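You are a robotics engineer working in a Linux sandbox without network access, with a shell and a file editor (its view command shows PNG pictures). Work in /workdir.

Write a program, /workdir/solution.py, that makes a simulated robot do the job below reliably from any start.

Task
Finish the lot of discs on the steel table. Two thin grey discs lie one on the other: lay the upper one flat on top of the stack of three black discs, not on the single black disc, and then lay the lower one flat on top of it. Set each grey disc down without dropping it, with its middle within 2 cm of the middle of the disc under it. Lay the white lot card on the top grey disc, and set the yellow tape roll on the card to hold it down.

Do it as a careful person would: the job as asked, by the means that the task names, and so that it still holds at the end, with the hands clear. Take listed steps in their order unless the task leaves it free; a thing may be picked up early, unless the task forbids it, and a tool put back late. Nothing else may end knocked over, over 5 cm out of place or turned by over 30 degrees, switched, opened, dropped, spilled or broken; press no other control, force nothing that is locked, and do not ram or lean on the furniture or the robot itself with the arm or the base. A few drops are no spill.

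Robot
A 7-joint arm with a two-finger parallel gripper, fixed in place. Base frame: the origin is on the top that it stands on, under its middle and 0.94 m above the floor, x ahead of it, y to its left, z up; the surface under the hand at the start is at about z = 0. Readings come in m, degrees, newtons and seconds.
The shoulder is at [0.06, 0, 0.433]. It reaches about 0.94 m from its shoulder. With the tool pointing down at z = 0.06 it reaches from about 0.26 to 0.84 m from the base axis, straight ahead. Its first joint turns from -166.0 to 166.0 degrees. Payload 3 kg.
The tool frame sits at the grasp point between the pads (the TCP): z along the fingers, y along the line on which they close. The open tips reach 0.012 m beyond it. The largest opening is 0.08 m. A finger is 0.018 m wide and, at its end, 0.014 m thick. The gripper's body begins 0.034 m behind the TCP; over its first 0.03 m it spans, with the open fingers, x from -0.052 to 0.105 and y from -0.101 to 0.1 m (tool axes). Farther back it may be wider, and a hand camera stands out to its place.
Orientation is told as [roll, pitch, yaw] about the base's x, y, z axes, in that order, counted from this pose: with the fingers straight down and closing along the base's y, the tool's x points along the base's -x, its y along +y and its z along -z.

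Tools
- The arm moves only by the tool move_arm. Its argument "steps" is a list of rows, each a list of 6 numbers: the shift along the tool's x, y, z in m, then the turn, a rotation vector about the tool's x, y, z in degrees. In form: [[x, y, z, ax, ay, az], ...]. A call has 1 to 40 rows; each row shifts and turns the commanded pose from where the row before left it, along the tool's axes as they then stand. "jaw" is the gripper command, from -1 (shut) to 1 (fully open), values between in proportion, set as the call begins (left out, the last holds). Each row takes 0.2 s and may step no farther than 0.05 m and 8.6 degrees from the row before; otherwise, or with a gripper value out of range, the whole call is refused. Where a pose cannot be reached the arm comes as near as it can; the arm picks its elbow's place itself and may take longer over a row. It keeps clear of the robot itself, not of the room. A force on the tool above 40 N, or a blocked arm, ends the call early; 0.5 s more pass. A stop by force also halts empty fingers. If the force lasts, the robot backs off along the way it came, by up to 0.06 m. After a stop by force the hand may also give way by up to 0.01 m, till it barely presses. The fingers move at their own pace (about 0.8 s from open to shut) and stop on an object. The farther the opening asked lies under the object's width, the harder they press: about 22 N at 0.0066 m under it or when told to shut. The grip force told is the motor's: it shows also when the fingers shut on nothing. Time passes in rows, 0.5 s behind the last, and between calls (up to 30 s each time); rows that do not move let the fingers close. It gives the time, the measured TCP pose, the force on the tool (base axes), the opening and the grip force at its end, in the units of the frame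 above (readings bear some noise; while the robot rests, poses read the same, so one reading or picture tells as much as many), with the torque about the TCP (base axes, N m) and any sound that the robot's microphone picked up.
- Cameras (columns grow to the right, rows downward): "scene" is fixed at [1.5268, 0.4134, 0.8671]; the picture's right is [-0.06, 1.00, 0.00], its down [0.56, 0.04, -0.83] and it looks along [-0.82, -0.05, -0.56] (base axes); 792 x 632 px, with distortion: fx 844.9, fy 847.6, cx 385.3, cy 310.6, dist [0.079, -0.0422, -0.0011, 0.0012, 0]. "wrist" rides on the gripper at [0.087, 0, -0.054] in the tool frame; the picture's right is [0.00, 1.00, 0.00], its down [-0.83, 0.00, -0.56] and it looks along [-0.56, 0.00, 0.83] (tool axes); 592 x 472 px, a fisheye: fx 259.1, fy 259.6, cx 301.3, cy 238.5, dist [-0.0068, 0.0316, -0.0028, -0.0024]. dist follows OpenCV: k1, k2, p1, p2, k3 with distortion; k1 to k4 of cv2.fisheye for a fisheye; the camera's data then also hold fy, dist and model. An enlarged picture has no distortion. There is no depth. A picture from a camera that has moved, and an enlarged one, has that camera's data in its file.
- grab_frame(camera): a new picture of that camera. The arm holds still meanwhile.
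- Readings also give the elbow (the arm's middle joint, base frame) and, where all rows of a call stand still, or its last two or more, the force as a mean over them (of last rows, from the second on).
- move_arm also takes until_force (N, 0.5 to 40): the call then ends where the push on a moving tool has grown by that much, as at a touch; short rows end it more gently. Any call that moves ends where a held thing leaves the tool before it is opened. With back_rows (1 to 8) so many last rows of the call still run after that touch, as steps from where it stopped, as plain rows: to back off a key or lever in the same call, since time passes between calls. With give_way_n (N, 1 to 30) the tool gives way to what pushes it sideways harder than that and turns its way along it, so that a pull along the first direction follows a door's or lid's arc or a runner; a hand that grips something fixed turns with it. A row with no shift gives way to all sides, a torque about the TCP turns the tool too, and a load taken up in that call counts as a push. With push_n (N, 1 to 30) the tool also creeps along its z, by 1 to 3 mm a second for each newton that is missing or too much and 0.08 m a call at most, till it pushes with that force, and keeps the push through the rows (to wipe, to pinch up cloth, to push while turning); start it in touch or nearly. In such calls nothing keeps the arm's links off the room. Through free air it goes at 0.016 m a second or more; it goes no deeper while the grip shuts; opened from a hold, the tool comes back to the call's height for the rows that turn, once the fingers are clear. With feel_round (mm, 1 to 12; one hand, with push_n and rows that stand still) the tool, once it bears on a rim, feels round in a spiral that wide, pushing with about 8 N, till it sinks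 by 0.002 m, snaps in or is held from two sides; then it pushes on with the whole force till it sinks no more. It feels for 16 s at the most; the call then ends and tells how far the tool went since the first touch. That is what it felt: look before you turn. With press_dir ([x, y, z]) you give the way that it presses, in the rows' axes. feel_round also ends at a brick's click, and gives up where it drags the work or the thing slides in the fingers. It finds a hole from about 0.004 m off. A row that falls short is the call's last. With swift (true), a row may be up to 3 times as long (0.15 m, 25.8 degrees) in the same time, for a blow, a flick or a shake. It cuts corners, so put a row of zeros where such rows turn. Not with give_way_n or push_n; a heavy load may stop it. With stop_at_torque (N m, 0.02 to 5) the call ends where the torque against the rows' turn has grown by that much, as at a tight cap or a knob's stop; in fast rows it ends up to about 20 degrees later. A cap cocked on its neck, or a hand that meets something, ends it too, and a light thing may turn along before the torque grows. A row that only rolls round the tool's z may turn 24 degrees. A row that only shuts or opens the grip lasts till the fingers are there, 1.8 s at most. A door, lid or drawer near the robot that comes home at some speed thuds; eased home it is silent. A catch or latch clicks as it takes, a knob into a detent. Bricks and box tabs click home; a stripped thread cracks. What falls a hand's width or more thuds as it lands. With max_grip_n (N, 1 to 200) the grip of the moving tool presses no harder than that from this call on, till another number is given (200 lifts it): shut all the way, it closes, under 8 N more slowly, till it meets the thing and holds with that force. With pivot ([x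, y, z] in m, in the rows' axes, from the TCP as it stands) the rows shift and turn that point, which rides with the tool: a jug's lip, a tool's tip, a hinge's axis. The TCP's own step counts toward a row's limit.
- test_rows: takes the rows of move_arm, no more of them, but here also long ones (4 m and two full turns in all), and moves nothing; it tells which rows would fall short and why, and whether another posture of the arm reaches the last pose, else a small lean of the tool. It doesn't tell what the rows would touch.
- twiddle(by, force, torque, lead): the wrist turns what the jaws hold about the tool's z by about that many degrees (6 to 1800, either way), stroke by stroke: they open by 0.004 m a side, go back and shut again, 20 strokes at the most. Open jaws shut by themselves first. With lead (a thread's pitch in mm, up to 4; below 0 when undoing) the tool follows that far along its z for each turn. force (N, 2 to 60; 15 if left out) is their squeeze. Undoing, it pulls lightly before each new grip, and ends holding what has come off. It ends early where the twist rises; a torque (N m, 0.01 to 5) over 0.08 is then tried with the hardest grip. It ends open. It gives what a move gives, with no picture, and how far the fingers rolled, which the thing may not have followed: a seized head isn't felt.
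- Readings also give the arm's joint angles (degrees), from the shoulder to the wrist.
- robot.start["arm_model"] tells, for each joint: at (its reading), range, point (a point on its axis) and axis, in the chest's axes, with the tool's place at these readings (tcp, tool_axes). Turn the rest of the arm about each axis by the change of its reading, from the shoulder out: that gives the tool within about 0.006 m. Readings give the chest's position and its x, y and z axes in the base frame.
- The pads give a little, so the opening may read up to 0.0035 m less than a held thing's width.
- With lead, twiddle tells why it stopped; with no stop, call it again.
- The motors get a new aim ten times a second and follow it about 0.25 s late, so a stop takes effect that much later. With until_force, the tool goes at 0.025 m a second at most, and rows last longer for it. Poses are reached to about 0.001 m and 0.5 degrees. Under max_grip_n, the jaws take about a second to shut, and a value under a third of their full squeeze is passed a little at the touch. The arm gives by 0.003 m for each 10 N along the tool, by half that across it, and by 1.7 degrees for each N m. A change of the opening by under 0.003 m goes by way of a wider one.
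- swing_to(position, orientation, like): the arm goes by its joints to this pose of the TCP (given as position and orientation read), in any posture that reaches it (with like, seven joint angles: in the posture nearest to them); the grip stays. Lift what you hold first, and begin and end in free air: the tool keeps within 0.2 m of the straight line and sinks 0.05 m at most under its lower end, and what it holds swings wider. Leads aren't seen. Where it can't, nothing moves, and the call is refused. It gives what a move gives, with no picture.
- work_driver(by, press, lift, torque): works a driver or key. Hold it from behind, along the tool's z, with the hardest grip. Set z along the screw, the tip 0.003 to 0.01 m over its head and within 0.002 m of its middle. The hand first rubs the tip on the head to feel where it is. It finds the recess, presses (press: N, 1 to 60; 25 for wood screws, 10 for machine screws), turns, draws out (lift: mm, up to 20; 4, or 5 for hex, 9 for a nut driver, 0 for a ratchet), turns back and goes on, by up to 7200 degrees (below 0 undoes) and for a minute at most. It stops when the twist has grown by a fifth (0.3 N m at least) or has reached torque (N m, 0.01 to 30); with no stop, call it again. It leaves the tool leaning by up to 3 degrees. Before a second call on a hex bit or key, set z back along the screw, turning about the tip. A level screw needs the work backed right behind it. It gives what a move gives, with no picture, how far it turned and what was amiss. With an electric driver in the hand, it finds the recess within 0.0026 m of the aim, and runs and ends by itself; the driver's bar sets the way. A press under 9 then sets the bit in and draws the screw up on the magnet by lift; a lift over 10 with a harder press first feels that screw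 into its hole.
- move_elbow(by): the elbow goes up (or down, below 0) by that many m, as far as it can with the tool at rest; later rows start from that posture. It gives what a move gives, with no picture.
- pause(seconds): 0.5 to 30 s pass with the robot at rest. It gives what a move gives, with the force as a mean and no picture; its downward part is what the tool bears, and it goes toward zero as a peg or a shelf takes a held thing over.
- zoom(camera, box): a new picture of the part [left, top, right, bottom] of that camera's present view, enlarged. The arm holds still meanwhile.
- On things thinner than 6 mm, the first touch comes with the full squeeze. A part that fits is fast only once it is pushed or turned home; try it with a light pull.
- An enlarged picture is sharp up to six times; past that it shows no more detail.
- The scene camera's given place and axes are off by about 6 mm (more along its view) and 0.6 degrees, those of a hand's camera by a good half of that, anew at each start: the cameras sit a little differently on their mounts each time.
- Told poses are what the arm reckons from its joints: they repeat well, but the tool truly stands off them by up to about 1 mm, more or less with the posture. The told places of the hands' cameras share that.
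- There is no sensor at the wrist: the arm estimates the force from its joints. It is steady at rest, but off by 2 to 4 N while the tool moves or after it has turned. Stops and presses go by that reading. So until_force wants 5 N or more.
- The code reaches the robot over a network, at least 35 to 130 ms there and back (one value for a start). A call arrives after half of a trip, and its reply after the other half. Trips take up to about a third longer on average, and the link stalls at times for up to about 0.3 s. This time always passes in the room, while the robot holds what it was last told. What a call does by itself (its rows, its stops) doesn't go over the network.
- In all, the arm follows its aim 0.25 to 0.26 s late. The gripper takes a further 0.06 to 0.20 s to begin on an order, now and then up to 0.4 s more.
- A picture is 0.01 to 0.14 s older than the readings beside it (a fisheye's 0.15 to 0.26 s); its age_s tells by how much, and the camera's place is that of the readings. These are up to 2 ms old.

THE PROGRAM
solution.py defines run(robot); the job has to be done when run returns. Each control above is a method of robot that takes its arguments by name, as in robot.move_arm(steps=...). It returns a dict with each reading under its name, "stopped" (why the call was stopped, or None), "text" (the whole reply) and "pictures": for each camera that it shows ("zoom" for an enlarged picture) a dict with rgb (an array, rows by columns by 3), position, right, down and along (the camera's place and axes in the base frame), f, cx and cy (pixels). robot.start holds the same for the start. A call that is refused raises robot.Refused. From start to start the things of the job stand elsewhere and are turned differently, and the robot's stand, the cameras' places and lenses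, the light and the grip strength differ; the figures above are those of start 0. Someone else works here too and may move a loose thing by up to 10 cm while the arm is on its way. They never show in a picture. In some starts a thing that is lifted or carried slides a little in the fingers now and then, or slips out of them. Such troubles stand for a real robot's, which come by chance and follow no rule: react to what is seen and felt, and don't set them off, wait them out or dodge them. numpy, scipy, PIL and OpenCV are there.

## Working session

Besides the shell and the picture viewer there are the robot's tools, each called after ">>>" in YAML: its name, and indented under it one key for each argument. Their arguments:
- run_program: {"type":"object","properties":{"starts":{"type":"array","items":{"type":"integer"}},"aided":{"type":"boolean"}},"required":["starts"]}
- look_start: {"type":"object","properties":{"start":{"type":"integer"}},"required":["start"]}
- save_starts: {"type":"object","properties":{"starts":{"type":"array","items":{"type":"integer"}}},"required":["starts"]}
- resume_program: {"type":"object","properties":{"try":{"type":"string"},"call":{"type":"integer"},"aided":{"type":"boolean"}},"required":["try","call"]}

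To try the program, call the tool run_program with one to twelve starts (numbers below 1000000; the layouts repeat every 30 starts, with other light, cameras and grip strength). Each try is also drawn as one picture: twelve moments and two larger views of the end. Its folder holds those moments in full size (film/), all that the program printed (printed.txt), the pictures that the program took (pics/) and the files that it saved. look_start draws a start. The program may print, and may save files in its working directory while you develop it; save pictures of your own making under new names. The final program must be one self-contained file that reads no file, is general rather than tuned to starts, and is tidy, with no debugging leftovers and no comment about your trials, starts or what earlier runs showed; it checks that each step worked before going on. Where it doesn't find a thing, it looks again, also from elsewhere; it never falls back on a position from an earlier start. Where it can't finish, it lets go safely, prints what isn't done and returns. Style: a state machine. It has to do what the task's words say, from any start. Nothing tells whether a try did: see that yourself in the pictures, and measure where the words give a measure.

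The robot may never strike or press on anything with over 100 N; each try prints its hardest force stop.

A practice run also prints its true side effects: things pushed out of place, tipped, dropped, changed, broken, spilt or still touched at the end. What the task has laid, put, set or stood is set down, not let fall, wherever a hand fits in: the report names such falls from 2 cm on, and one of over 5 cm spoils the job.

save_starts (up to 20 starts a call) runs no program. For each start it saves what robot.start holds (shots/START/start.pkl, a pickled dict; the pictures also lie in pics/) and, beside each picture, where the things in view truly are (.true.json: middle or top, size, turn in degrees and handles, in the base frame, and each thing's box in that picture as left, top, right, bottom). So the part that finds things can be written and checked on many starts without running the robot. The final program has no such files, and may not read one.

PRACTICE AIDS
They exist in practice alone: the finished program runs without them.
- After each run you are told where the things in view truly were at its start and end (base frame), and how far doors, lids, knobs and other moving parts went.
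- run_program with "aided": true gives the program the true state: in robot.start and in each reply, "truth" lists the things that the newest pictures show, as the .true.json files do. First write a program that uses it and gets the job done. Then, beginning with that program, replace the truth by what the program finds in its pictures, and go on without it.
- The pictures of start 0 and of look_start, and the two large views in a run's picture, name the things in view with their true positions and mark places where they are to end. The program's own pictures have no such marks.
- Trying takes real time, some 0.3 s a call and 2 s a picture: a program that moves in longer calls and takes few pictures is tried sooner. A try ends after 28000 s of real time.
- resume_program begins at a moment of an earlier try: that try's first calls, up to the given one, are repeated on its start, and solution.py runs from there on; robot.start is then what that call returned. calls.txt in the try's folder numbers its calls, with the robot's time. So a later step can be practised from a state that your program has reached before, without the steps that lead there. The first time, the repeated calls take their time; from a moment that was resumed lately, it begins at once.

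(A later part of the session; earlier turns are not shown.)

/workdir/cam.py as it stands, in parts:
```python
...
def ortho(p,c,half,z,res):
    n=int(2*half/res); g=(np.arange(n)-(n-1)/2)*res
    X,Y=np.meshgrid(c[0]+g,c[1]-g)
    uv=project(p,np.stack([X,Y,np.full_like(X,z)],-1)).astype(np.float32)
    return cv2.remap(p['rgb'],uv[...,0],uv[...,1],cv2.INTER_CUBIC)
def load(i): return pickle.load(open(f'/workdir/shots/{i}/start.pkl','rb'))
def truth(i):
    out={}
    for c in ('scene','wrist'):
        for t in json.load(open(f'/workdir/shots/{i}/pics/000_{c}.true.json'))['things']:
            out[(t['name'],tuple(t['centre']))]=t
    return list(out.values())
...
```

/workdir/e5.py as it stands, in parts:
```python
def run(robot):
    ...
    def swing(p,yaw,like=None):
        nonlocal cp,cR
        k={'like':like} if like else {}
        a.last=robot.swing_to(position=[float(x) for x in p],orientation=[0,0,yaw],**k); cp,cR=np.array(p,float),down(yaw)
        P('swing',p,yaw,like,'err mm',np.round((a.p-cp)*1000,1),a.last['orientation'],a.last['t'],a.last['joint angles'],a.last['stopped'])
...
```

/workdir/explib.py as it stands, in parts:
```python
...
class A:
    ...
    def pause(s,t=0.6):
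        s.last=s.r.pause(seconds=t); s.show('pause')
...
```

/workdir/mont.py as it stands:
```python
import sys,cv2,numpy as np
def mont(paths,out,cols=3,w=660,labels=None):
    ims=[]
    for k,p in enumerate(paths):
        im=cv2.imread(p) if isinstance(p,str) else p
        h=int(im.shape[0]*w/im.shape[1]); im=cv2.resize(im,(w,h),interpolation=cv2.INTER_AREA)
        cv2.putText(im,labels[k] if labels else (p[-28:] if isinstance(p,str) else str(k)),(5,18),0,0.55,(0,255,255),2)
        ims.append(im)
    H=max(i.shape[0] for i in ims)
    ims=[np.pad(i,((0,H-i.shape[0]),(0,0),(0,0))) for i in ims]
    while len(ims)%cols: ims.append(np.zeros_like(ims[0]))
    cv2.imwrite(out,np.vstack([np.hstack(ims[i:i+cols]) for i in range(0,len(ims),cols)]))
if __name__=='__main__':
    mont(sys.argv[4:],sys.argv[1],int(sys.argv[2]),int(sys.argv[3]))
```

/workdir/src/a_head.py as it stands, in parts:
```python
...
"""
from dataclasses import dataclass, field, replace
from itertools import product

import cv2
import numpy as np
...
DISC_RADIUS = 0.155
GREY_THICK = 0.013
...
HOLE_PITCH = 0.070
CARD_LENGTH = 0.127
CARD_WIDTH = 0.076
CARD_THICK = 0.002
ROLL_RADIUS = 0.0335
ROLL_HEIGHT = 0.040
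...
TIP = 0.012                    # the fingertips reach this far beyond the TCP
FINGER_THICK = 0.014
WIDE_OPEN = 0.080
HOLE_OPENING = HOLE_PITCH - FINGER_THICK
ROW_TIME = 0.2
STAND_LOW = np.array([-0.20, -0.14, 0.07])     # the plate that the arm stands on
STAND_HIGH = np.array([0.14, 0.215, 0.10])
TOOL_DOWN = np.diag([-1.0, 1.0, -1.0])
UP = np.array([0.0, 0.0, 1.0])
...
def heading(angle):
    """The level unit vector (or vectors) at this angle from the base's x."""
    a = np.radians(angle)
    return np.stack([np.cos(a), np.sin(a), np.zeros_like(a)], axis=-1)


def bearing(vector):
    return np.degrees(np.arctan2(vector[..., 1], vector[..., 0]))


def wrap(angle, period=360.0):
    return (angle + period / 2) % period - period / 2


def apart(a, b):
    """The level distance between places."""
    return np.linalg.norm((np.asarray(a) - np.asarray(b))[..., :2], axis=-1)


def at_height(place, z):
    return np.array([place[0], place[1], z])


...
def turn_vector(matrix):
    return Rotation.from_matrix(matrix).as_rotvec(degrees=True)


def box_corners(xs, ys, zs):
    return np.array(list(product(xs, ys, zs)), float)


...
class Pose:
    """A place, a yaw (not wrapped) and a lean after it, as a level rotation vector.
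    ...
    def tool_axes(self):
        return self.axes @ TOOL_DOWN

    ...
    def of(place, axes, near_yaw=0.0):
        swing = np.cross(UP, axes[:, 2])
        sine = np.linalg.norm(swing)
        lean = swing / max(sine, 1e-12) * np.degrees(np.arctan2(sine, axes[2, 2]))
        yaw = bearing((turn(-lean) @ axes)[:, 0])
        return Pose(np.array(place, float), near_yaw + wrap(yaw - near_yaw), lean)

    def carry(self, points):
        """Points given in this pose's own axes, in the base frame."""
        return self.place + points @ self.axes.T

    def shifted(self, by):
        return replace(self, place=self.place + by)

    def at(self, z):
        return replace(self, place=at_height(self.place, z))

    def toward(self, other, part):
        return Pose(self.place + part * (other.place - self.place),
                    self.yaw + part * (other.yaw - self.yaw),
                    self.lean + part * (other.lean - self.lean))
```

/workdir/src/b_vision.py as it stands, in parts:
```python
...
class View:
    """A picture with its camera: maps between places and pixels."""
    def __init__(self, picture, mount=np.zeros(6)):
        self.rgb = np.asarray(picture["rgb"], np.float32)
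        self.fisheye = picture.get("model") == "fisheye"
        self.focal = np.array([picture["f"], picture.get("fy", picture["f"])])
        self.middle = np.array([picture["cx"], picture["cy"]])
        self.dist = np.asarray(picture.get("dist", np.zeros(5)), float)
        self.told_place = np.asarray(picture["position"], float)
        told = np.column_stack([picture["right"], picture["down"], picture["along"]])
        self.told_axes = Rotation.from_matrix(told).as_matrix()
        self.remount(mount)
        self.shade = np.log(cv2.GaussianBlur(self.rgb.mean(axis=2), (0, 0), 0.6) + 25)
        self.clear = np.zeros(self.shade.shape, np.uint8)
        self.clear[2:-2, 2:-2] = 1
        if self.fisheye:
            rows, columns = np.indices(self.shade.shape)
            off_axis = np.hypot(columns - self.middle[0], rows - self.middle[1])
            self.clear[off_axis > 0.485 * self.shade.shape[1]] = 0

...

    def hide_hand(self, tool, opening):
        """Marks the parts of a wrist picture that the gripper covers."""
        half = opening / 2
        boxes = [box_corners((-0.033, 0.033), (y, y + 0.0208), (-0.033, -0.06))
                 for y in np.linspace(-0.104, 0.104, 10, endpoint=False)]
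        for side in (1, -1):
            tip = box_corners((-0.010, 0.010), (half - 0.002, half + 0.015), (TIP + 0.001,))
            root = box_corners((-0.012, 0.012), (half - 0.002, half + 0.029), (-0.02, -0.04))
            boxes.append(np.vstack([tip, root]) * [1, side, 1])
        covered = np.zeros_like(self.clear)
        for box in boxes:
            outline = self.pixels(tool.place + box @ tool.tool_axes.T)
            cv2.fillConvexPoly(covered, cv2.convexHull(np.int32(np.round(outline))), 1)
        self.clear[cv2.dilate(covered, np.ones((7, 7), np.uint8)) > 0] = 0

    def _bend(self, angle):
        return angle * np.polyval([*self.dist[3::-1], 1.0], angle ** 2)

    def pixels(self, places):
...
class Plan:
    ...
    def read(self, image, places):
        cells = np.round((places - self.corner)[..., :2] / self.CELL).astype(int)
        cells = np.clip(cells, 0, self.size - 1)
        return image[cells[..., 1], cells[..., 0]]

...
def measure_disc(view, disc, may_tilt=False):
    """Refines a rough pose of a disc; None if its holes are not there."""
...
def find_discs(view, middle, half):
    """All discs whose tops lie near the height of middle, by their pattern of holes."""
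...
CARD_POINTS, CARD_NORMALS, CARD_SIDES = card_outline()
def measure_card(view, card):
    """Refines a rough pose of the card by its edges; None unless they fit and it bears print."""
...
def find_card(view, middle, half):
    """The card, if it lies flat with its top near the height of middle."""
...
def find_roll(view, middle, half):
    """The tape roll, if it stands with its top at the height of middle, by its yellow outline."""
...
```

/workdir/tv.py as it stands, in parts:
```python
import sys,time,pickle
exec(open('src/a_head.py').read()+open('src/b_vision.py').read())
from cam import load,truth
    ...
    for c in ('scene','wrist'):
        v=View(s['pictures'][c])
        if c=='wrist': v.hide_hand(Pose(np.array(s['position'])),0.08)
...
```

```bash
cd /workdir; sed -n 1,32p runs/006_start10/printed.txt | grep -v '  T' | cut -c1-260; python3 mont.py v/hand.png 3 520 runs/004_start4/pics/0{18,22,27}_zoom.png runs/005_start1/pics/0{04,31,36}_zoom.png; cat runs/006_start10/calls.txt | head -20 | cut -c1-200
```

```text
go [0.3633 0.4052 0.3167] t 1.6 [0.3628, 0.4054, 0.3166] [-0.1, 0.0, 0.1] F [0.0, -0.3, -1.1] op 0.0799 g 0.0 q3 8.6  []
go [0.3003 0.3293 0.2   ] t 5.6 [0.3006, 0.3293, 0.1991] [-0.1, -0.1, 135.1] F [1.4, -1.4, -0.1] op 0.0561 g 0.1 q3 14.6  []
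go [0.3003 0.3293 0.046 ] t 7.2 [0.3005, 0.3292, 0.0458] [0.0, 0.0, 134.8] F [0.8, -1.1, -0.3] op 0.0561 g 0.1 q3 -1.0  []
go [0.3003 0.3293 0.029 ] t 9.2 [0.3, 0.3293, 0.0293] [-0.1, 0.1, 134.8] F [0.6, 0.5, -0.3] op 0.0561 g 0.1 q3 -1.8  []
go [0.3003 0.3293 0.022 ] t 11.5 [0.3007, 0.3295, 0.0254] [0.0, 0.1, 134.8] F [0.3, 0.0, -0.2] op 0.0561 g 0.0 q3 -1.9 stopped in row 8: the force on the tool changed by as much as was asked; the commanded pos []
jaw 0.0000 t 17.1 [0.3009, 0.3297, 0.0259] [-0.1, 0.1, 135.1] F [1.9, 0.9, 1.5] op 0.0465 g 24.6 q3 -1.9  []
go [0.3009 0.3297 0.0459] t 18.6 [0.3004, 0.3288, 0.0399] [1.3, 0.0, 135.1] F [-1.0, -1.7, -19.7] op 0.0462 g 24.9 q3 0.0  []
go [0.3003 0.3293 0.088 ] t 20.2 [0.2994, 0.3281, 0.0873] [-0.1, 0.0, 135.1] F [-0.8, -1.1, -20.1] op 0.0462 g 24.8 q3 1.7  []
go [0.7496 0.3415 0.088 ] t 27.3 [0.7484, 0.34, 0.0934] [0.1, -0.5, 116.2] F [-0.1, -1.4, -18.8] op 0.0462 g 24.9 q3 7.2  []
go [0.7496 0.3415 0.06  ] t 31.5 [0.7534, 0.3421, 0.0728] [-0.7, -0.1, 116.1] F [-8.4, -3.3, 7.3] op 0.0465 g 25.1 q3 6.8  []
jaw 0.0560 t 33.3 [0.7536, 0.3423, 0.0731] [-0.6, -0.1, 116.1] F [-1.1, 0.3, 1.1] op 0.0564 g 0.0 q3 6.9  []
go [0.7536 0.3423 0.1331] t 34.5 [0.7515, 0.3415, 0.1256] [-0.8, -0.1, 116.6] F [-0.7, 1.0, 0.7] op 0.0564 g 0.2 q3 7.5  []
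go [0.3363 0.2793 0.2   ] t 37.8 [0.336, 0.2809, 0.2004] [0.1, 0.2, 134.7] F [1.1, 0.4, -0.5] op 0.0564 g 0.1 q3 23.0  []
go [0.3363 0.2793 0.033 ] t 39.6 [0.3365, 0.2788, 0.0326] [0.1, 0.3, 135.2] F [0.5, -0.3, -0.8] op 0.0564 g 0.0 q3 -4.1  []
go [0.3363 0.2793 0.016 ] t 41.6 [0.336, 0.2798, 0.0161] [-0.1, -0.2, 135.1] F [-0.3, -0.6, 0.2] op 0.0564 g 0.1 q3 -4.5  []
go [0.3363 0.2793 0.009 ] t 43.6 [0.3362, 0.2797, 0.0124] [0.0, -0.1, 135.2] F [0.3, 0.8, 0.6] op 0.0564 g 0.0 q3 -4.7 stopped in row 7: the force on the tool changed by as much as was asked; the commanded pos []
jaw 0.0000 t 49.3 [0.3364, 0.2796, 0.0126] [0.0, -0.1, 134.9] F [-0.2, 0.7, 0.9] op 0.0462 g 24.7 q3 -4.7  []
go [0.3364 0.2796 0.0326] t 51.0 [0.3354, 0.2787, 0.0263] [1.1, -0.1, 134.8] F [0.5, 1.3, -18.2] op 0.0462 g 24.3 q3 -2.8  []
go [0.3363 0.2793 0.101 ] t 53.2 [0.3358, 0.2787, 0.1011] [0.3, 0.2, 134.9] F [-0.7, 2.5, -17.9] op 0.0462 g 24.7 q3 4.4  []
go [0.7496 0.3415 0.101 ] t 59.6 [0.7479, 0.3431, 0.1067] [0.0, -0.5, 116.8] F [-1.9, 2.1, -17.9] op 0.0462 g 24.7 q3 11.1  []
go [0.7496 0.3415 0.073 ] t 63.9 [0.7512, 0.3439, 0.0855] [-0.8, -0.2, 116.4] F [-5.5, -3.6, 4.7] op 0.0465 g 24.9 q3 10.7  []
jaw 0.0560 t 65.5 [0.7516, 0.344, 0.0858] [-0.7, -0.2, 116.4] F [1.3, -1.5, -0.1] op 0.0564 g 0.0 q3 10.7  []
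1 1.6 s move_arm
2 5.6 s move_arm
3 5.8 s grab_frame
4 7.2 s move_arm
5 7.4 s grab_frame
6 9.2 s move_arm
7 11.5 s move_arm
8 17.1 s move_arm
9 18.6 s move_arm
10 20.2 s move_arm
11 20.4 s grab_frame
12 27.3 s move_arm
13 27.4 s grab_frame
14 31.5 s move_arm
15 33.3 s move_arm
16 34.5 s move_arm
17 34.7 s grab_frame
18 37.8 s move_arm
19 37.9 s grab_frame
20 39.6 s move_arm
```

View /workdir/v/hand.png

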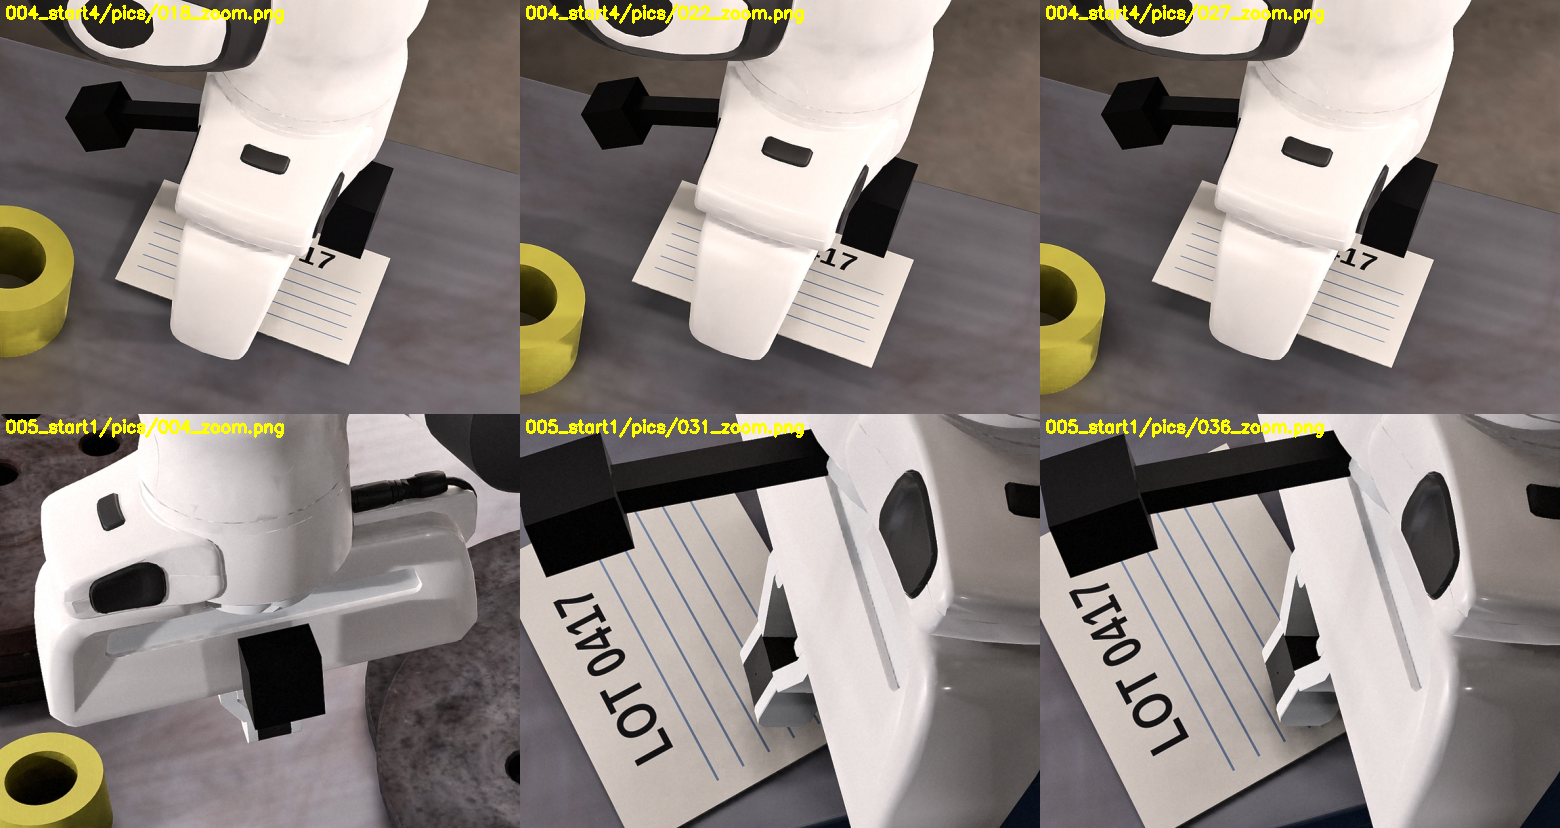

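```bash
cd /workdir; python3 - <<'E'
import re
a=open('src/a_head.py').read()
a=a.replace("""from dataclasses import dataclass, field, replace
from itertools import product
""","""from dataclasses import dataclass, field, replace
from enum import Enum, auto
from itertools import product
""")
a=a.replace("""ROW_TIME = 0.2
""","""SHOULDER = np.array([0.06, 0.0, 0.433])
HAND_LENGTH = 0.2071           # from the TCP back to the wrist's axis
WRIST_OFFSET = 0.088
MOST_STRETCH = 0.712
LEAST_RADIUS = 0.28
TWIST_MIDDLE = 45.0            # the tool's yaw, less its azimuth, in the middle of the last joint's range
TWIST_PLAY = 148.0
""")
a=a.replace("""TOOL_DOWN =""","""STAND_BERTH = 0.04                             # the arm will not bring the hand nearer to that plate
TRAVEL_HEIGHT = 0.20
TOOL_DOWN =""")
a+='''
    def backed(self, by):
        """This tool pose drawn back along the fingers."""
        return self.shifted(by * self.axes[:, 2])


def carried(tool, thing, goal):
    """The tool's pose once the thing that it holds has gone from its pose to the goal."""
    change = goal.axes @ thing.axes.T
    return Pose.of(goal.place + change @ (tool.place - thing.place), change @ tool.axes,
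                   tool.yaw + goal.yaw - thing.yaw)


def path(start, end, pace):
    """Poses from start (left out) to end, at most pace and a like turn apart."""
    angle = abs(end.yaw - start.yaw) + np.linalg.norm(end.lean - start.lean)
    count = int(max(np.linalg.norm(end.place - start.place) / pace, angle / min(300 * pace, 7.0)) + 0.999)
    return [start.toward(end, (k + 1) / count) for k in range(count)]
'''
open('src/a_head.py','w').write(a)

b=open('src/b_vision.py').read()
old=b[b.index("    def hide_hand"):b.index("    def _bend")]
new='''    def hide(self, points):
        """Marks the part of the picture that the convex body with these corners covers."""
        outline = cv2.convexHull(np.int32(np.round(self.pixels(points))))
        cv2.fillConvexPoly(self.clear, outline, 0)
        cv2.polylines(self.clear, [outline], True, 0, 7)

    def hide_hand(self, tool, opening):
        half = opening / 2
        boxes = [box_corners((-0.033, 0.033), (y, y + 0.0208), (-0.033, -0.06))
                 for y in np.linspace(-0.104, 0.104, 10, endpoint=False)]
        for side in (1, -1):
            tip = box_corners((-0.010, 0.010), (half - 0.002, half + 0.015), (TIP + 0.001,))
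            root = box_corners((-0.012, 0.012), (half - 0.002, half + 0.029), (-0.02, -0.04))
            boxes.append(np.vstack([tip, root]) * [1, side, 1])
        for box in boxes:
            self.hide(tool.place + box @ tool.tool_axes.T)

'''
b=b.replace(old,new)
open('src/b_vision.py','w').write(b)
E
cat > src/c_arm.py <<'E'


# ------------------------------------------------------------------------------------- robot

class Setback(Exception):
    """A step did not work; the hand is freed and the thing is taken up anew."""


class Impasse(Exception):
    """The job cannot go on."""


def azimuth(place):
    return bearing(place - SHOULDER)


def twist(tool):
    return tool.yaw - azimuth(tool.place)


def unwound(tool):
    """The same tool pose with its yaw counted as suits the range of the last joint."""
    middle = azimuth(tool.place) + TWIST_MIDDLE
    return replace(tool, yaw=middle + wrap(tool.yaw - middle))


def stretch(tool):
    """How far the arm must stretch from shoulder to wrist for this tool pose."""
    along = tool.tool_axes[:, 2]
    wrist = tool.place - HAND_LENGTH * along - SHOULDER
    ahead = wrist @ along
    return np.hypot(ahead, np.linalg.norm(wrist - ahead * along) - WRIST_OFFSET)


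def in_reach(tool):
    return (abs(twist(tool) - TWIST_MIDDLE) <= TWIST_PLAY and apart(tool.place, SHOULDER) >= LEAST_RADIUS
            and stretch(tool) <= MOST_STRETCH)


def elbow_up_joints(tool):
    """Rough joint angles for this tool pose with the elbow straight above the line to the hand."""
    wrist = tool.backed(HAND_LENGTH).place
    radius = apart(wrist, SHOULDER)
    shoulder = np.interp(radius, (0.3, 0.55, 0.78), (-10, 25, 70))
    elbow = np.interp(radius, (0.3, 0.55, 0.78), (155, 115, 35))
    return [float(q) for q in (azimuth(wrist), shoulder, 0, elbow, 0, 180 - shoulder - elbow, -twist(tool))]


class Arm:
    """Moves the tool by poses in the base frame, keeping track of the commanded pose (aim)."""

    def __init__(self, robot):
        self.robot = robot
        self.reading = robot.start
        self.aim = Pose(np.zeros(3))
        self.aim = unwound(self.tool)

    @property
    def tool(self):
        axes = Rotation.from_euler("xyz", self.reading["orientation"], degrees=True).as_matrix()
        return Pose.of(self.reading["position"], axes, self.aim.yaw)

    @property
    def opening(self):
        return self.reading["opening"]

    def rest(self):
        self.reading = self.robot.pause(seconds=0.5)

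    def _follow(self, poses, pace, **options):
        """Goes straight from pose to pose; tells whether it did so without being stopped."""
        steps = [self.aim]
        for pose in poses:
            steps += path(steps[-1], pose, pace)
        for first in range(0, len(steps) - 1, 40):
            part = steps[first:first + 41]
            rows = [[*map(float, a.tool_axes.T @ (b.place - a.place)),
                     *map(float, turn_vector(a.tool_axes.T @ b.tool_axes))] for a, b in zip(part, part[1:])]
            self.reading = self.robot.move_arm(steps=rows, **options)
            self.aim = part[-1]
            if self.reading["stopped"]:
                self.aim = self.tool
                return False
        return True

    def _check_arrival(self):
        if np.linalg.norm(self.tool.place - self.aim.place) > 0.015:
            self.rest()
        if np.linalg.norm(self.tool.place - self.aim.place) > 0.015:
            self.aim = self.tool
            raise Setback("the arm fell short of its aim")

    def move(self, *poses, pace=0.03):
        if not self._follow(poses, pace):
            raise Setback(f"the arm was stopped ({self.reading['stopped']})")
        self._check_arrival()

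    def feel(self, pose, force, pace):
        """Moves toward the pose until it meets something; tells whether it did."""
        return not self._follow([pose], pace, until_force=force)

    def lower(self, tool, way, force, beyond):
        """Goes along way, by touch, to this pose or a little beyond; gives how far short it stayed."""
        def short():
            return (tool.place - self.tool.place) @ way

        self.feel(tool.shifted(-0.005 * way), force, pace=0.003)
        for _ in range(3):
            before = short()
            met = self.feel(tool.shifted(beyond * way), force, pace=0.001)
            if not met or short() < 0.0015 or before - short() < 0.001:
                break
        return short()

    def rise(self):
        if self.aim.place[2] < TRAVEL_HEIGHT - 0.005:
            self.move(self.aim.at(TRAVEL_HEIGHT))

    def travel(self, tool):
        """Takes the empty hand up and over to a pose in free air, in the elbow-up posture."""
        self.rise()
        orientation = Rotation.from_matrix(tool.axes).as_euler("xyz", degrees=True)
        try:
            self.reading = self.robot.swing_to(position=tool.place.tolist(), orientation=orientation.tolist(),
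                                               like=elbow_up_joints(tool))
        except self.robot.Refused:
            self.move(tool)
            return
        self.aim = tool
        self._check_arrival()

    def sweep(self, to_azimuth):
        """Goes round the base at the present radius and height without turning the hand."""
        radius, start = apart(self.aim.place, SHOULDER), self.aim
        self.move(*(replace(start, place=at_height(SHOULDER + radius * heading(angle), start.place[2]))
                    for angle in np.linspace(azimuth(start.place), to_azimuth, 9)[1:]))

    def open_to(self, opening):
        jaw = float(np.clip(2 * opening / WIDE_OPEN - 1, -1, 1))
        self.reading = self.robot.move_arm(steps=[[0.0] * 6], jaw=jaw)


class Cameras:
    """Takes pictures and applies what is known of how each camera sits on its mount."""

    def __init__(self, robot, arm):
        self.robot, self.arm = robot, arm
        self.wrist_mount = np.zeros(6)
        self.scene_mount = np.zeros(6)

    def scene(self):
        return View(self.robot.grab_frame(camera="scene")["pictures"]["scene"], self.scene_mount)

    def wrist(self):
        self.arm.rest()
        view = View(self.robot.grab_frame(camera="wrist")["pictures"]["wrist"], self.wrist_mount)
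        view.hide_hand(self.arm.tool, self.arm.opening)
        return view
E
cat > src/d_plan.py <<'E'


# ------------------------------------------------------------------------------------ things

class Thing:
    """A thing to be laid on the pile. Its pose is the latest known one, or None."""
    name: str
    height: float
    radius: float
    period: float        # it looks the same after this turn
    opening: float       # of the fingers as they go round it
    width: float         # the opening that is read when it is held
    stands_on_tips: bool  # whether the fingertips go down to what it lies on
    weight: float
    headroom: float      # how high it is carried over the pile
    tolerance: float     # how far it may lie from the middle of what is under it

    def __init__(self, name):
        self.name = name
        self.pose = None
        self.setbacks = 0

    def search(self, view, place, half, pile):
        """Its pose, if the view shows it within half of the place, on the table or on the pile."""
        for on_pile in (False, True):
            seen = self.spot(view, at_height(place, on_pile * pile.place[2] + self.height), half)
            if seen and (apart(seen.pose.place, pile.place) < DISC_RADIUS) == on_pile:
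                return seen.pose
        return None

    def spot(self, view, middle, half):
        raise NotImplementedError

    def measure(self, view, pose):
        """Its exact pose, if the view shows it very near this one."""
        raise NotImplementedError

    def grips(self):
        """The tool poses that would hold it, each with a cost for being awkward."""
        raise NotImplementedError


class Disc(Thing):
    height, radius, period = GREY_THICK, DISC_RADIUS, 60.0
    opening, width, stands_on_tips = HOLE_OPENING, 0.0463, True
    weight, headroom, tolerance = 19.0, 0.03, 0.011

    def search(self, view, place, half, pile):
        poses = [seen.pose for seen in find_discs(view, at_height(place, 0.04), half)
                 if apart(seen.pose.place, self.pose.place) < 0.3
                 and not (apart(seen.pose.place, pile.place) < 0.1 and seen.pose.place[2] < pile.place[2] + 0.007)]
        best = min(poses, key=lambda p: apart(p.place, self.pose.place) - 5 * p.place[2], default=None)
        return best and (self.measure(view, best) or best)

    def measure(self, view, pose):
        seen = measure_disc(view, pose, may_tilt=True)
        if seen and seen.pose.tilt < 2.5:
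            seen = measure_disc(view, replace(seen.pose, lean=np.zeros(3)))
        return seen and seen.pose

    def grips(self):
        for hole, side in product(np.arange(0.0, 360.0, 60.0), (-90, 90)):
            place = self.pose.carry(HOLE_PITCH / 2 * heading(hole) + (TIP - self.height) * UP)
            yield 0.0, Pose(place, self.pose.yaw + hole + side, self.pose.lean)


class Card(Thing):
    height, radius, period = CARD_THICK, np.hypot(CARD_LENGTH, CARD_WIDTH) / 2, 180.0
    opening, width, stands_on_tips = WIDE_OPEN, 0.0748, True
    weight, headroom, tolerance = 0.0, 0.018, 0.055

    def spot(self, view, middle, half):
        return find_card(view, middle, half)

    def measure(self, view, pose):
        seen = measure_card(view, pose)
        return seen and seen.pose

    def grips(self):
        for along, flip in product(np.linspace(-0.04, 0.04, 9), (0, 180)):
            place = self.pose.carry(np.array([along, 0.0, TIP - self.height]))
            yield 0.5 * abs(along), Pose(place, self.pose.yaw + flip)

    def presses(self):
        """The poses in which the shut fingertips would rest on the card, each with a cost."""
        spots = box_corners((-0.052, -0.03, 0, 0.03, 0.052), (-0.026, 0, 0.026), (0,))
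        outward = azimuth(self.pose.place)
        for tilt, veer, turned in product((0, 12, 22, 30, 36), (0, -25, 25), (180, 90, 0, -90)):
            if tilt > 20 and turned != 180:
                continue
            tool = Pose(np.zeros(3), outward + veer + turned, tilt * heading(outward + veer - 90))
            tips = SHUT_TIPS @ tool.tool_axes.T
            lowest = tips[tips[:, 2] < tips[:, 2].min() + 0.0005].mean(axis=0)
            for spot in spots:
                cost = 0.0005 * tilt + 0.0002 * abs(veer) + 0.6 * np.linalg.norm(spot)
                yield cost, replace(tool, place=self.pose.carry(spot) - lowest)


class Roll(Thing):
    height, radius, period = ROLL_HEIGHT, ROLL_RADIUS, 360.0
    opening, width, stands_on_tips = WIDE_OPEN, 0.0665, False
    weight, headroom, tolerance = 0.0, 0.018, 0.012

    def spot(self, view, middle, half):
        return find_roll(view, middle, half)

    def measure(self, view, pose):
        seen = find_roll(view, pose.place, 0.01)
        return seen and seen.pose

    def grips(self):
        for yaw, tilt, depth in product(np.arange(0.0, 360.0, 15.0), (0, -12, 12, -22, 22, -30, 30), (0.016, 0.007)):
            cost = 0.002 * abs(tilt) + 2 * (0.016 - depth)
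            yield cost, Pose(self.pose.place - depth * UP, yaw, tilt * heading(yaw + 90))


# ---------------------------------------------------------------------------------- planning

def box_grid(*spans):
    """Points that fill a box, about a centimetre apart."""
    return box_corners(*(np.linspace(low, high, int((high - low) / 0.012) + 2) for low, high in spans))


HAND = np.vstack([box_grid((-0.033, 0.033), (-0.102, 0.102), (-0.10, -0.034)),
                  box_grid((-0.052, 0.105), (-0.022, 0.022), (-0.08, -0.034))])
FINGER = np.vstack([box_grid((-0.009, 0.009), (0, FINGER_THICK), (-0.005, TIP)),
                    box_grid((-0.011, 0.011), (0, 2 * FINGER_THICK), (-0.034, -0.008))])
SHUT_TIPS = box_corners((-0.009, 0.009), (-FINGER_THICK, FINGER_THICK), (TIP,))
LEAST_GAP = 0.004


def stand_gap(points):
    """The level distance of points from the plate that the arm stands on."""
    return apart(points, np.clip(points, STAND_LOW, STAND_HIGH))


def cylinder_gap(points, top, radius):
    beside, above = apart(points, top) - radius, points[:, 2] - top[2]
    return np.where((beside > 0) & (above > 0), np.hypot(beside, above), np.maximum(beside, above)).min()


class Table:
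    """The pile (the top face of its highest disc), the place the grey discs came from, and the roll.

    Chooses poses that the arm can reach with the hand clear of these, and as far as can be over
    the part of the table that they span, which is known to be free of anything tall.
    """

    def __init__(self, pile, source, roll):
        self.pile, self.source, self.roll = pile, source, roll

    @property
    def middle(self):
        return at_height(self.pile.place + self.source, 0.0) / 2

    def overhang(self, points, thing, margin):
        """How far points lie outside the span of the things, the discs counted with this radius."""
        ring = margin * heading(np.arange(0.0, 360.0, 30.0))
        corners = np.vstack([self.pile.place + ring, self.source + ring, thing.pose.place])
        sides = ConvexHull(corners[:, :2]).equations
        return max(0.0, (points[:, :2] @ sides[:, :2].T + sides[:, 2]).max())

    def obstacles(self, thing):
        found = [(self.pile.place, DISC_RADIUS + 0.004)]
        if self.roll.pose and thing is not self.roll:
            found.append((self.roll.pose.place, ROLL_RADIUS + 0.002))
        return found

    def gap(self, tool, thing, pose, opening):
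        """The least gap round the hand at work on the thing in this pose."""
        finger = FINGER + [0, opening / 2, 0]
        body = tool.place + HAND @ tool.tool_axes.T
        whole = np.vstack([body, tool.place + np.vstack([finger, finger * [1, -1, 1]]) @ tool.tool_axes.T])
        gaps = [body[:, 2].min(), stand_gap(body).min() - STAND_BERTH]
        for top, radius in self.obstacles(thing):
            bears_it = apart(pose.place, top) < radius or isinstance(thing, Disc)
            gaps.append(cylinder_gap(body if bears_it else whole, top, radius))
        return min(gaps)

    def strain(self, tool, thing, pose, opening):
        """A cost for the lack of reach and room at a tool pose; infinite if it cannot be used."""
        if not in_reach(tool):
            return np.inf
        gap = self.gap(tool, thing, pose, opening)
        if gap < LEAST_GAP:
            return np.inf
        return 2 * max(0.0, 0.025 - gap) + 2 * max(0.0, stretch(tool) - 0.69)

    def grips(self, thing):
        """The usable grips on the thing with their costs, the best first."""
        usable = []
        for cost, tool in thing.grips():
            tool = unwound(tool)
            cost += self.strain(tool, thing, thing.pose, thing.opening)
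            if np.isfinite(cost):
                cost += 0.5 * self.overhang(tool.place + HAND @ tool.tool_axes.T, thing, DISC_RADIUS)
                usable.append((cost + 0.00003 * abs(twist(tool) - TWIST_MIDDLE), tool))
        return sorted(usable, key=lambda grip: grip[0])

    def goal(self, thing, tool, base):
        """The best pose to lay the thing, held by the tool, on the place base; None if there is none."""
        inward = -heading(azimuth(base))
        options = []
        for back, turned in product(np.arange(0.0, 0.7 * thing.tolerance, 0.006), np.arange(-90.0, 181.0, 15.0)):
            yaw = thing.pose.yaw + azimuth(base) + turned - tool.yaw
            pose = Pose(base + back * inward + thing.height * UP, yaw)
            cost = self.strain(carried(tool, thing.pose, pose), thing, pose, thing.opening)
            options.append((cost + 0.05 * back / thing.tolerance + 0.0001 * abs(turned - twist(tool)), pose))
        cost, pose = min(options, key=lambda option: option[0])
        return pose if np.isfinite(cost) else None

    def grip(self, thing, base):
        """The best grip with which the thing can also be laid on the place base, or None."""
        return next((tool for _, tool in self.grips(thing)[:12] if self.goal(thing, tool, base)), None)

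    def drag(self, card):
        """A press on the card and a shift that bring it to where it is easy to pinch, or None."""
        shifts = []
        for length, angle in product(np.arange(0.03, 0.2, 0.02), np.arange(0.0, 360.0, 15.0)):
            shift = length * heading(angle)
            moved = Card(card.name)
            moved.pose = card.pose.shifted(shift)
            if (apart(moved.pose.place, SHOULDER) < 0.765 and self.overhang(moved.pose.place[None], card, 0.08) == 0
                    and self.slides_freely(card, shift)):
                shifts += [(0.3 * length + cost, shift) for cost, _ in self.grips(moved)[:1]]
        presses = [(cost + self.strain(tool, card, card.pose, 0.0), tool) for cost, tool in card.presses()]
        pairs = product(shifts, (press for press in presses if np.isfinite(press[0])))
        for (_, shift), (_, tool) in sorted(pairs, key=lambda pair: pair[0][0] + pair[1][0])[:1500]:
            if all(np.isfinite(self.strain(pose, card, card.pose, 0.0))
                   for pose in reversed(path(tool, tool.shifted(shift), 0.015))):
                return tool, shift
        return None

    def slides_freely(self, card, shift):
        outline = card.pose.carry(CARD_POINTS)
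        swept = np.vstack([outline + part * shift for part in np.linspace(0, 1, 8)])
        return all(apart(swept, top).min() - radius >= min(0.012, apart(outline, top).min() - radius - 0.001)
                   for top, radius in self.obstacles(card))
E
cat > tp.py <<'E'
import sys,time
exec(''.join(open('src/'+f).read() for f in ('a_head.py','b_vision.py','c_arm.py','d_plan.py')))
from cam import load,truth
def setup(i):
    T=truth(i); g=lambda n:[t for t in T if t['name']==n]
    P=lambda t:Pose(np.array([*t['centre'][:2],t['foot_top_z'][1]]),t['yaw'])
    st=P(max(g('black disc'),key=lambda t:t['centre'][2])); gs=sorted(map(P,g('thin grey disc')),key=lambda p:-p.place[2])
    return st,gs,P(g('index card')[0]),P(g('tape roll')[0])
if __name__=='__main__':
  for i in [int(a) for a in sys.argv[1:]] or range(30):
    st,gs,c,r=setup(i); roll=Roll('r'); roll.pose=r; tb=Table(st,gs[0].place,roll); line=f'{i}:'; t0=time.time()
    for gp in gs:
        d=Disc('d'); d.pose=gp; t=tb.grip(d,tb.pile.place); go=tb.goal(d,t,tb.pile.place); e=carried(t,gp,go)
        line+=f' D tw{twist(t):.0f} gap{tb.gap(t,d,gp,.056)*1000:.0f} ->tw{twist(e):.0f} s{stretch(e):.3f} off{apart(go.place,st.place)*1000:.0f}'
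        tb.pile=tb.pile.shifted(GREY_THICK*UP)
    card=Card('c'); card.pose=c; t=tb.grip(card,tb.pile.place)
    if t is None:
        dr=tb.drag(card)
        if dr is None: line+=' NO DRAG'; roll.pose=None; dr=tb.drag(card)
        p,sh=dr; line+=f' | drag tilt{p.tilt:.0f} tw{twist(p):.0f} s{stretch(p):.3f} off{apart(p.place,c.place)*1000:.0f} len{np.linalg.norm(sh):.2f} dir{wrap(bearing(sh)-azimuth(c.place)-180):.0f}'
        card.pose=c.shifted(sh); t=tb.grip(card,tb.pile.place)
    go=tb.goal(card,t,tb.pile.place)
    line+=f' | C tw{twist(t):.0f} s{stretch(t):.3f} off{apart(t.place,card.pose.place)*1000:.0f} gap{tb.gap(t,card,card.pose,.08)*1000:.0f} ->off{apart(go.place,st.place)*1000:.0f}'
    roll.pose=r; t=tb.grip(roll,go.place); g2=tb.goal(roll,t,go.place)
    line+=f' | R tw{twist(t):.0f} tilt{t.tilt:.0f} z{t.place[2]*1000:.0f} gap{tb.gap(t,roll,r,.08)*1000:.0f} ->off{apart(g2.place,go.place)*1000:.0f} {time.time()-t0:.1f}s'
    print(line,flush=True)
E
python3 tp.py
```

```text
0: D tw25 gap59 ->tw3 s0.688 off0 D tw25 gap33 ->tw28 s0.668 off0 NO DRAG | drag tilt30 tw155 s0.694 off24 len0.09 dir-1 | C tw-96 s0.690 off0 gap46 ->off0 | R tw38 tilt0 z24 gap58 ->off0 0.4s
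1: D tw31 gap59 ->tw-90 s0.697 off0 D tw31 gap46 ->tw90 s0.695 off0 NO DRAG | drag tilt30 tw178 s0.709 off38 len0.13 dir-4 | C tw103 s0.678 off0 gap46 ->off36 | R tw48 tilt0 z24 gap12 ->off0 0.3s
2: D tw25 gap27 ->tw32 s0.660 off0 D tw90 gap39 ->tw90 s0.673 off0 | C tw32 s0.645 off0 gap21 ->off0 | R tw31 tilt0 z24 gap58 ->off0 0.3s
3: D tw25 gap59 ->tw3 s0.688 off0 D tw25 gap33 ->tw28 s0.668 off0 | C tw-34 s0.603 off0 gap28 ->off0 | R tw-54 tilt0 z24 gap25 ->off0 0.3s
4: D tw25 gap59 ->tw3 s0.688 off0 D tw25 gap33 ->tw28 s0.668 off0 | C tw170 s0.674 off0 gap44 ->off0 | R tw75 tilt0 z24 gap26 ->off0 0.3s
5: D tw25 gap59 ->tw3 s0.688 off0 D tw25 gap33 ->tw28 s0.668 off0 | C tw-24 s0.681 off0 gap41 ->off0 | R tw-88 tilt0 z24 gap21 ->off0 0.3s
6: D tw25 gap27 ->tw32 s0.660 off0 D tw90 gap39 ->tw90 s0.673 off0 | C tw17 s0.645 off0 gap28 ->off0 | R tw-89 tilt0 z24 gap40 ->off0 0.3s
7: D tw25 gap59 ->tw3 s0.688 off0 D tw25 gap33 ->tw28 s0.668 off0 | C tw127 s0.689 off20 gap20 ->off0 | R tw-89 tilt0 z24 gap48 ->off0 0.3s
8: D tw25 gap27 ->tw32 s0.660 off0 D tw90 gap39 ->tw90 s0.673 off0 | C tw83 s0.642 off30 gap28 ->off0 | R tw-87 tilt0 z24 gap37 ->off0 0.3s
9: D tw25 gap27 ->tw32 s0.660 off0 D tw90 gap39 ->tw90 s0.673 off0 | C tw100 s0.543 off0 gap37 ->off0 | R tw-54 tilt0 z24 gap25 ->off0 0.3s
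10: D tw26 gap59 ->tw-90 s0.699 off0 D tw25 gap46 ->tw90 s0.696 off0 | C tw29 s0.690 off20 gap11 ->off18 | R tw-89 tilt0 z24 gap42 ->off0 0.2s
11: D tw25 gap59 ->tw3 s0.688 off0 D tw25 gap33 ->tw28 s0.668 off0 | drag tilt22 tw180 s0.678 off36 len0.09 dir11 | C tw-39 s0.681 off0 gap34 ->off0 | R tw27 tilt0 z24 gap20 ->off0 0.5s
12: D tw26 gap59 ->tw-90 s0.699 off0 D tw25 gap46 ->tw90 s0.696 off0 NO DRAG | drag tilt30 tw183 s0.691 off57 len0.11 dir9 | C tw68 s0.690 off0 gap46 ->off36 | R tw40 tilt0 z24 gap58 ->off0 0.3s
13: D tw25 gap59 ->tw3 s0.688 off0 D tw25 gap33 ->tw28 s0.668 off0 | drag tilt22 tw180 s0.696 off22 len0.09 dir-7 | C tw96 s0.685 off0 gap46 ->off0 | R tw26 tilt0 z24 gap47 ->off0 0.5s
14: D tw25 gap28 ->tw32 s0.659 off0 D tw90 gap39 ->tw90 s0.673 off0 | C tw2 s0.501 off40 gap5 ->off0 | R tw41 tilt12 z24 gap35 ->off0 0.3s
15: D tw25 gap27 ->tw32 s0.660 off0 D tw90 gap39 ->tw90 s0.673 off0 | C tw58 s0.687 off10 gap46 ->off0 | R tw-87 tilt0 z24 gap37 ->off0 0.3s
16: D tw25 gap59 ->tw3 s0.688 off0 D tw25 gap33 ->tw28 s0.668 off0 | drag tilt12 tw90 s0.686 off47 len0.19 dir-6 | C tw-31 s0.585 off0 gap28 ->off0 | R tw-88 tilt0 z24 gap28 ->off0 0.4s
17: D tw25 gap28 ->tw32 s0.659 off0 D tw90 gap39 ->tw90 s0.673 off0 | C tw-28 s0.561 off0 gap6 ->off0 | R tw31 tilt0 z24 gap58 ->off0 0.3s
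18: D tw26 gap59 ->tw-90 s0.699 off0 D tw25 gap46 ->tw90 s0.696 off0 | drag tilt22 tw180 s0.693 off4 len0.19 dir13 | C tw89 s0.568 off0 gap29 ->off36 | R tw23 tilt0 z24 gap58 ->off0 0.5s
19: D tw31 gap59 ->tw-90 s0.697 off0 D tw31 gap46 ->tw90 s0.695 off0 | drag tilt30 tw157 s0.707 off39 len0.11 dir26 | C tw190 s0.689 off10 gap24 ->off30 | R tw42 tilt0 z24 gap58 ->off0 0.3s
20: D tw25 gap59 ->tw3 s0.688 off0 D tw25 gap33 ->tw28 s0.668 off0 | C tw47 s0.685 off20 gap26 ->off0 | R tw-54 tilt0 z24 gap25 ->off0 0.3s
21: D tw25 gap59 ->tw3 s0.688 off0 D tw25 gap33 ->tw28 s0.668 off0 | C tw-11 s0.579 off0 gap40 ->off0 | R tw35 tilt0 z24 gap58 ->off0 0.3s
22: D tw25 gap59 ->tw3 s0.688 off0 D tw25 gap33 ->tw28 s0.668 off0 | C tw51 s0.684 off10 gap7 ->off0 | R tw35 tilt0 z24 gap58 ->off0 0.3s
23: D tw25 gap27 ->tw32 s0.660 off0 D tw90 gap39 ->tw90 s0.673 off0 | C tw-9 s0.700 off40 gap46 ->off0 | R tw-54 tilt0 z24 gap25 ->off0 0.3s
24: D tw25 gap28 ->tw32 s0.659 off0 D tw90 gap39 ->tw90 s0.673 off0 | C tw190 s0.700 off40 gap36 ->off0 | R tw36 tilt0 z24 gap58 ->off0 0.3s
25: D tw25 gap59 ->tw3 s0.688 off0 D tw25 gap33 ->tw28 s0.668 off0 | C tw51 s0.692 off40 gap6 ->off0 | R tw-89 tilt0 z24 gap39 ->off0 0.3s
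26: D tw26 gap59 ->tw-90 s0.699 off0 D tw25 gap46 ->tw90 s0.696 off0 NO DRAG | drag tilt30 tw179 s0.690 off38 len0.19 dir13 | C tw-68 s0.609 off0 gap46 ->off36 | R tw43 tilt0 z24 gap28 ->off0 0.4s
27: D tw25 gap59 ->tw3 s0.688 off0 D tw25 gap33 ->tw28 s0.668 off0 | C tw-59 s0.691 off0 gap28 ->off0 | R tw34 tilt0 z24 gap58 ->off0 0.3sTraceback (most recent call last):
  File "/workdir/tp.py", line 24, in <module>
    roll.pose=r; t=tb.grip(roll,go.place); g2=tb.goal(roll,t,go.place)
                                              ~~~~~~~^^^^^^^^^^^^^^^^^
  File "<string>", line 886, in goal
AttributeError: 'NoneType' object has no attribute 'yaw'
```

```bash
cd /workdir; python3 - <<'E'
exec(open('tp.py').read().replace("if __name__=='__main__':","if 0:"))
st,gs,c,r=setup(28); roll=Roll('r'); roll.pose=r; tb=Table(st.shifted(0.026*UP),gs[0].place,roll)
print(tb.grips(roll)[:3])
for cost,t in roll.grips():
    t=unwound(t)
    if stretch(t)<0.716: print(round(twist(t)),round(t.tilt),t.place[2],round(stretch(t),3),round(tb.gap(t,roll,r,0.08),3))
az=azimuth(r.place)
for tilt in (0,10,15,20,25,30,35,40,45):
    t=Pose(r.place-0.007*UP,az+180,tilt*heading(az-90)); print(tilt,round(stretch(t),4),round(tb.gap(t,roll,r,0.08),3))
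E
```

```text
[]
-43 22 0.024 0.71 -0.007
-43 22 0.033 0.707 -0.007
-43 30 0.024 0.701 -0.003
-43 30 0.033 0.698 -0.003
-28 22 0.024 0.702 -0.011
-28 22 0.033 0.699 -0.01
-28 30 0.024 0.692 -0.01
-28 30 0.033 0.688 -0.008
-13 12 0.033 0.714 -0.012
-13 22 0.024 0.697 -0.012
-13 22 0.033 0.694 -0.012
-13 30 0.024 0.687 -0.012
-13 30 0.033 0.683 -0.012
2 12 0.024 0.716 -0.018
2 12 0.033 0.713 -0.017
2 22 0.024 0.696 -0.021
2 22 0.033 0.693 -0.02
2 30 0.024 0.686 -0.023
2 30 0.033 0.682 -0.021
17 12 0.033 0.714 -0.011
17 22 0.024 0.698 -0.018
17 22 0.033 0.695 -0.015
17 30 0.024 0.688 -0.022
17 30 0.033 0.684 -0.021
32 22 0.024 0.703 -0.009
32 22 0.033 0.7 -0.009
32 30 0.024 0.693 -0.013
32 30 0.033 0.69 -0.011
47 22 0.024 0.712 -0.027
47 22 0.033 0.709 -0.027
47 30 0.024 0.704 -0.033
47 30 0.033 0.701 -0.033
122 30 0.024 0.716 0.013
122 30 0.033 0.713 0.013
137 22 0.024 0.71 -0.007
137 22 0.033 0.707 -0.007
137 30 0.024 0.701 -0.003
137 30 0.033 0.698 -0.003
152 22 0.024 0.702 -0.011
152 22 0.033 0.699 -0.01
152 30 0.024 0.692 -0.01
152 30 0.033 0.688 -0.008
167 12 0.033 0.714 -0.012
167 22 0.024 0.697 -0.012
167 22 0.033 0.694 -0.012
167 30 0.024 0.687 -0.012
167 30 0.033 0.683 -0.012
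182 12 0.024 0.716 -0.018
182 12 0.033 0.713 -0.017
182 22 0.024 0.696 -0.021
182 22 0.033 0.693 -0.02
182 30 0.024 0.686 -0.023
182 30 0.033 0.682 -0.021
197 12 0.033 0.714 -0.011
197 22 0.024 0.698 -0.018
197 22 0.033 0.695 -0.015
197 30 0.024 0.688 -0.022
197 30 0.033 0.684 -0.021
212 22 0.024 0.703 -0.007
212 22 0.033 0.7 -0.003
212 30 0.024 0.693 -0.013
212 30 0.033 0.69 -0.011
-133 22 0.024 0.712 0.012
-133 22 0.033 0.709 0.012
-133 30 0.024 0.704 -0.0
-133 30 0.033 0.701 0.005
-58 30 0.024 0.716 0.001
-58 30 0.033 0.713 0.01
0 0.746 -0.015
10 0.7178 -0.017
15 0.7061 -0.018
20 0.6961 -0.019
25 0.6881 -0.02
30 0.6823 -0.021
35 0.6786 -0.022
40 0.6771 -0.023
45 0.678 -0.024
```

```bash
cd /workdir; python3 - <<'E'
from cam import *
import glob
ims=[]
for i in (0,2,4,14):
    s=load(i); r=[t for t in truth(i) if t['name']=='tape roll'][0]; print(r)
    ims.append(ortho(s['pictures']['wrist'],r['centre'],0.06,0.04,0.0004))
cv2.imwrite('v/roll.png',np.hstack(ims)[...,::-1])
E
```

```text
{'name': 'tape roll', 'centre': [0.499, 0.571, 0.02], 'size': [0.068, 0.066, 0.04], 'yaw': 146.0, 'tilt': 0, 'foot_top_z': [0.0, 0.04], 'box': [363, 242, 405, 286]}
{'name': 'tape roll', 'centre': [0.366, 0.502, 0.02], 'size': [0.068, 0.066, 0.04], 'yaw': -36.0, 'tilt': 0, 'foot_top_z': [0.0, 0.04], 'box': [304, 223, 351, 276]}
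{'name': 'tape roll', 'centre': [0.491, 0.426, 0.02], 'size': [0.068, 0.066, 0.04], 'yaw': -84.0, 'tilt': 0, 'foot_top_z': [0.0, 0.04], 'box': [280, 246, 323, 293]}
{'name': 'tape roll', 'centre': [0.564, 0.572, 0.02], 'size': [0.068, 0.066, 0.04], 'yaw': 110.0, 'tilt': 0, 'foot_top_z': [0.0, 0.04], 'box': [362, 260, 407, 306]}
```

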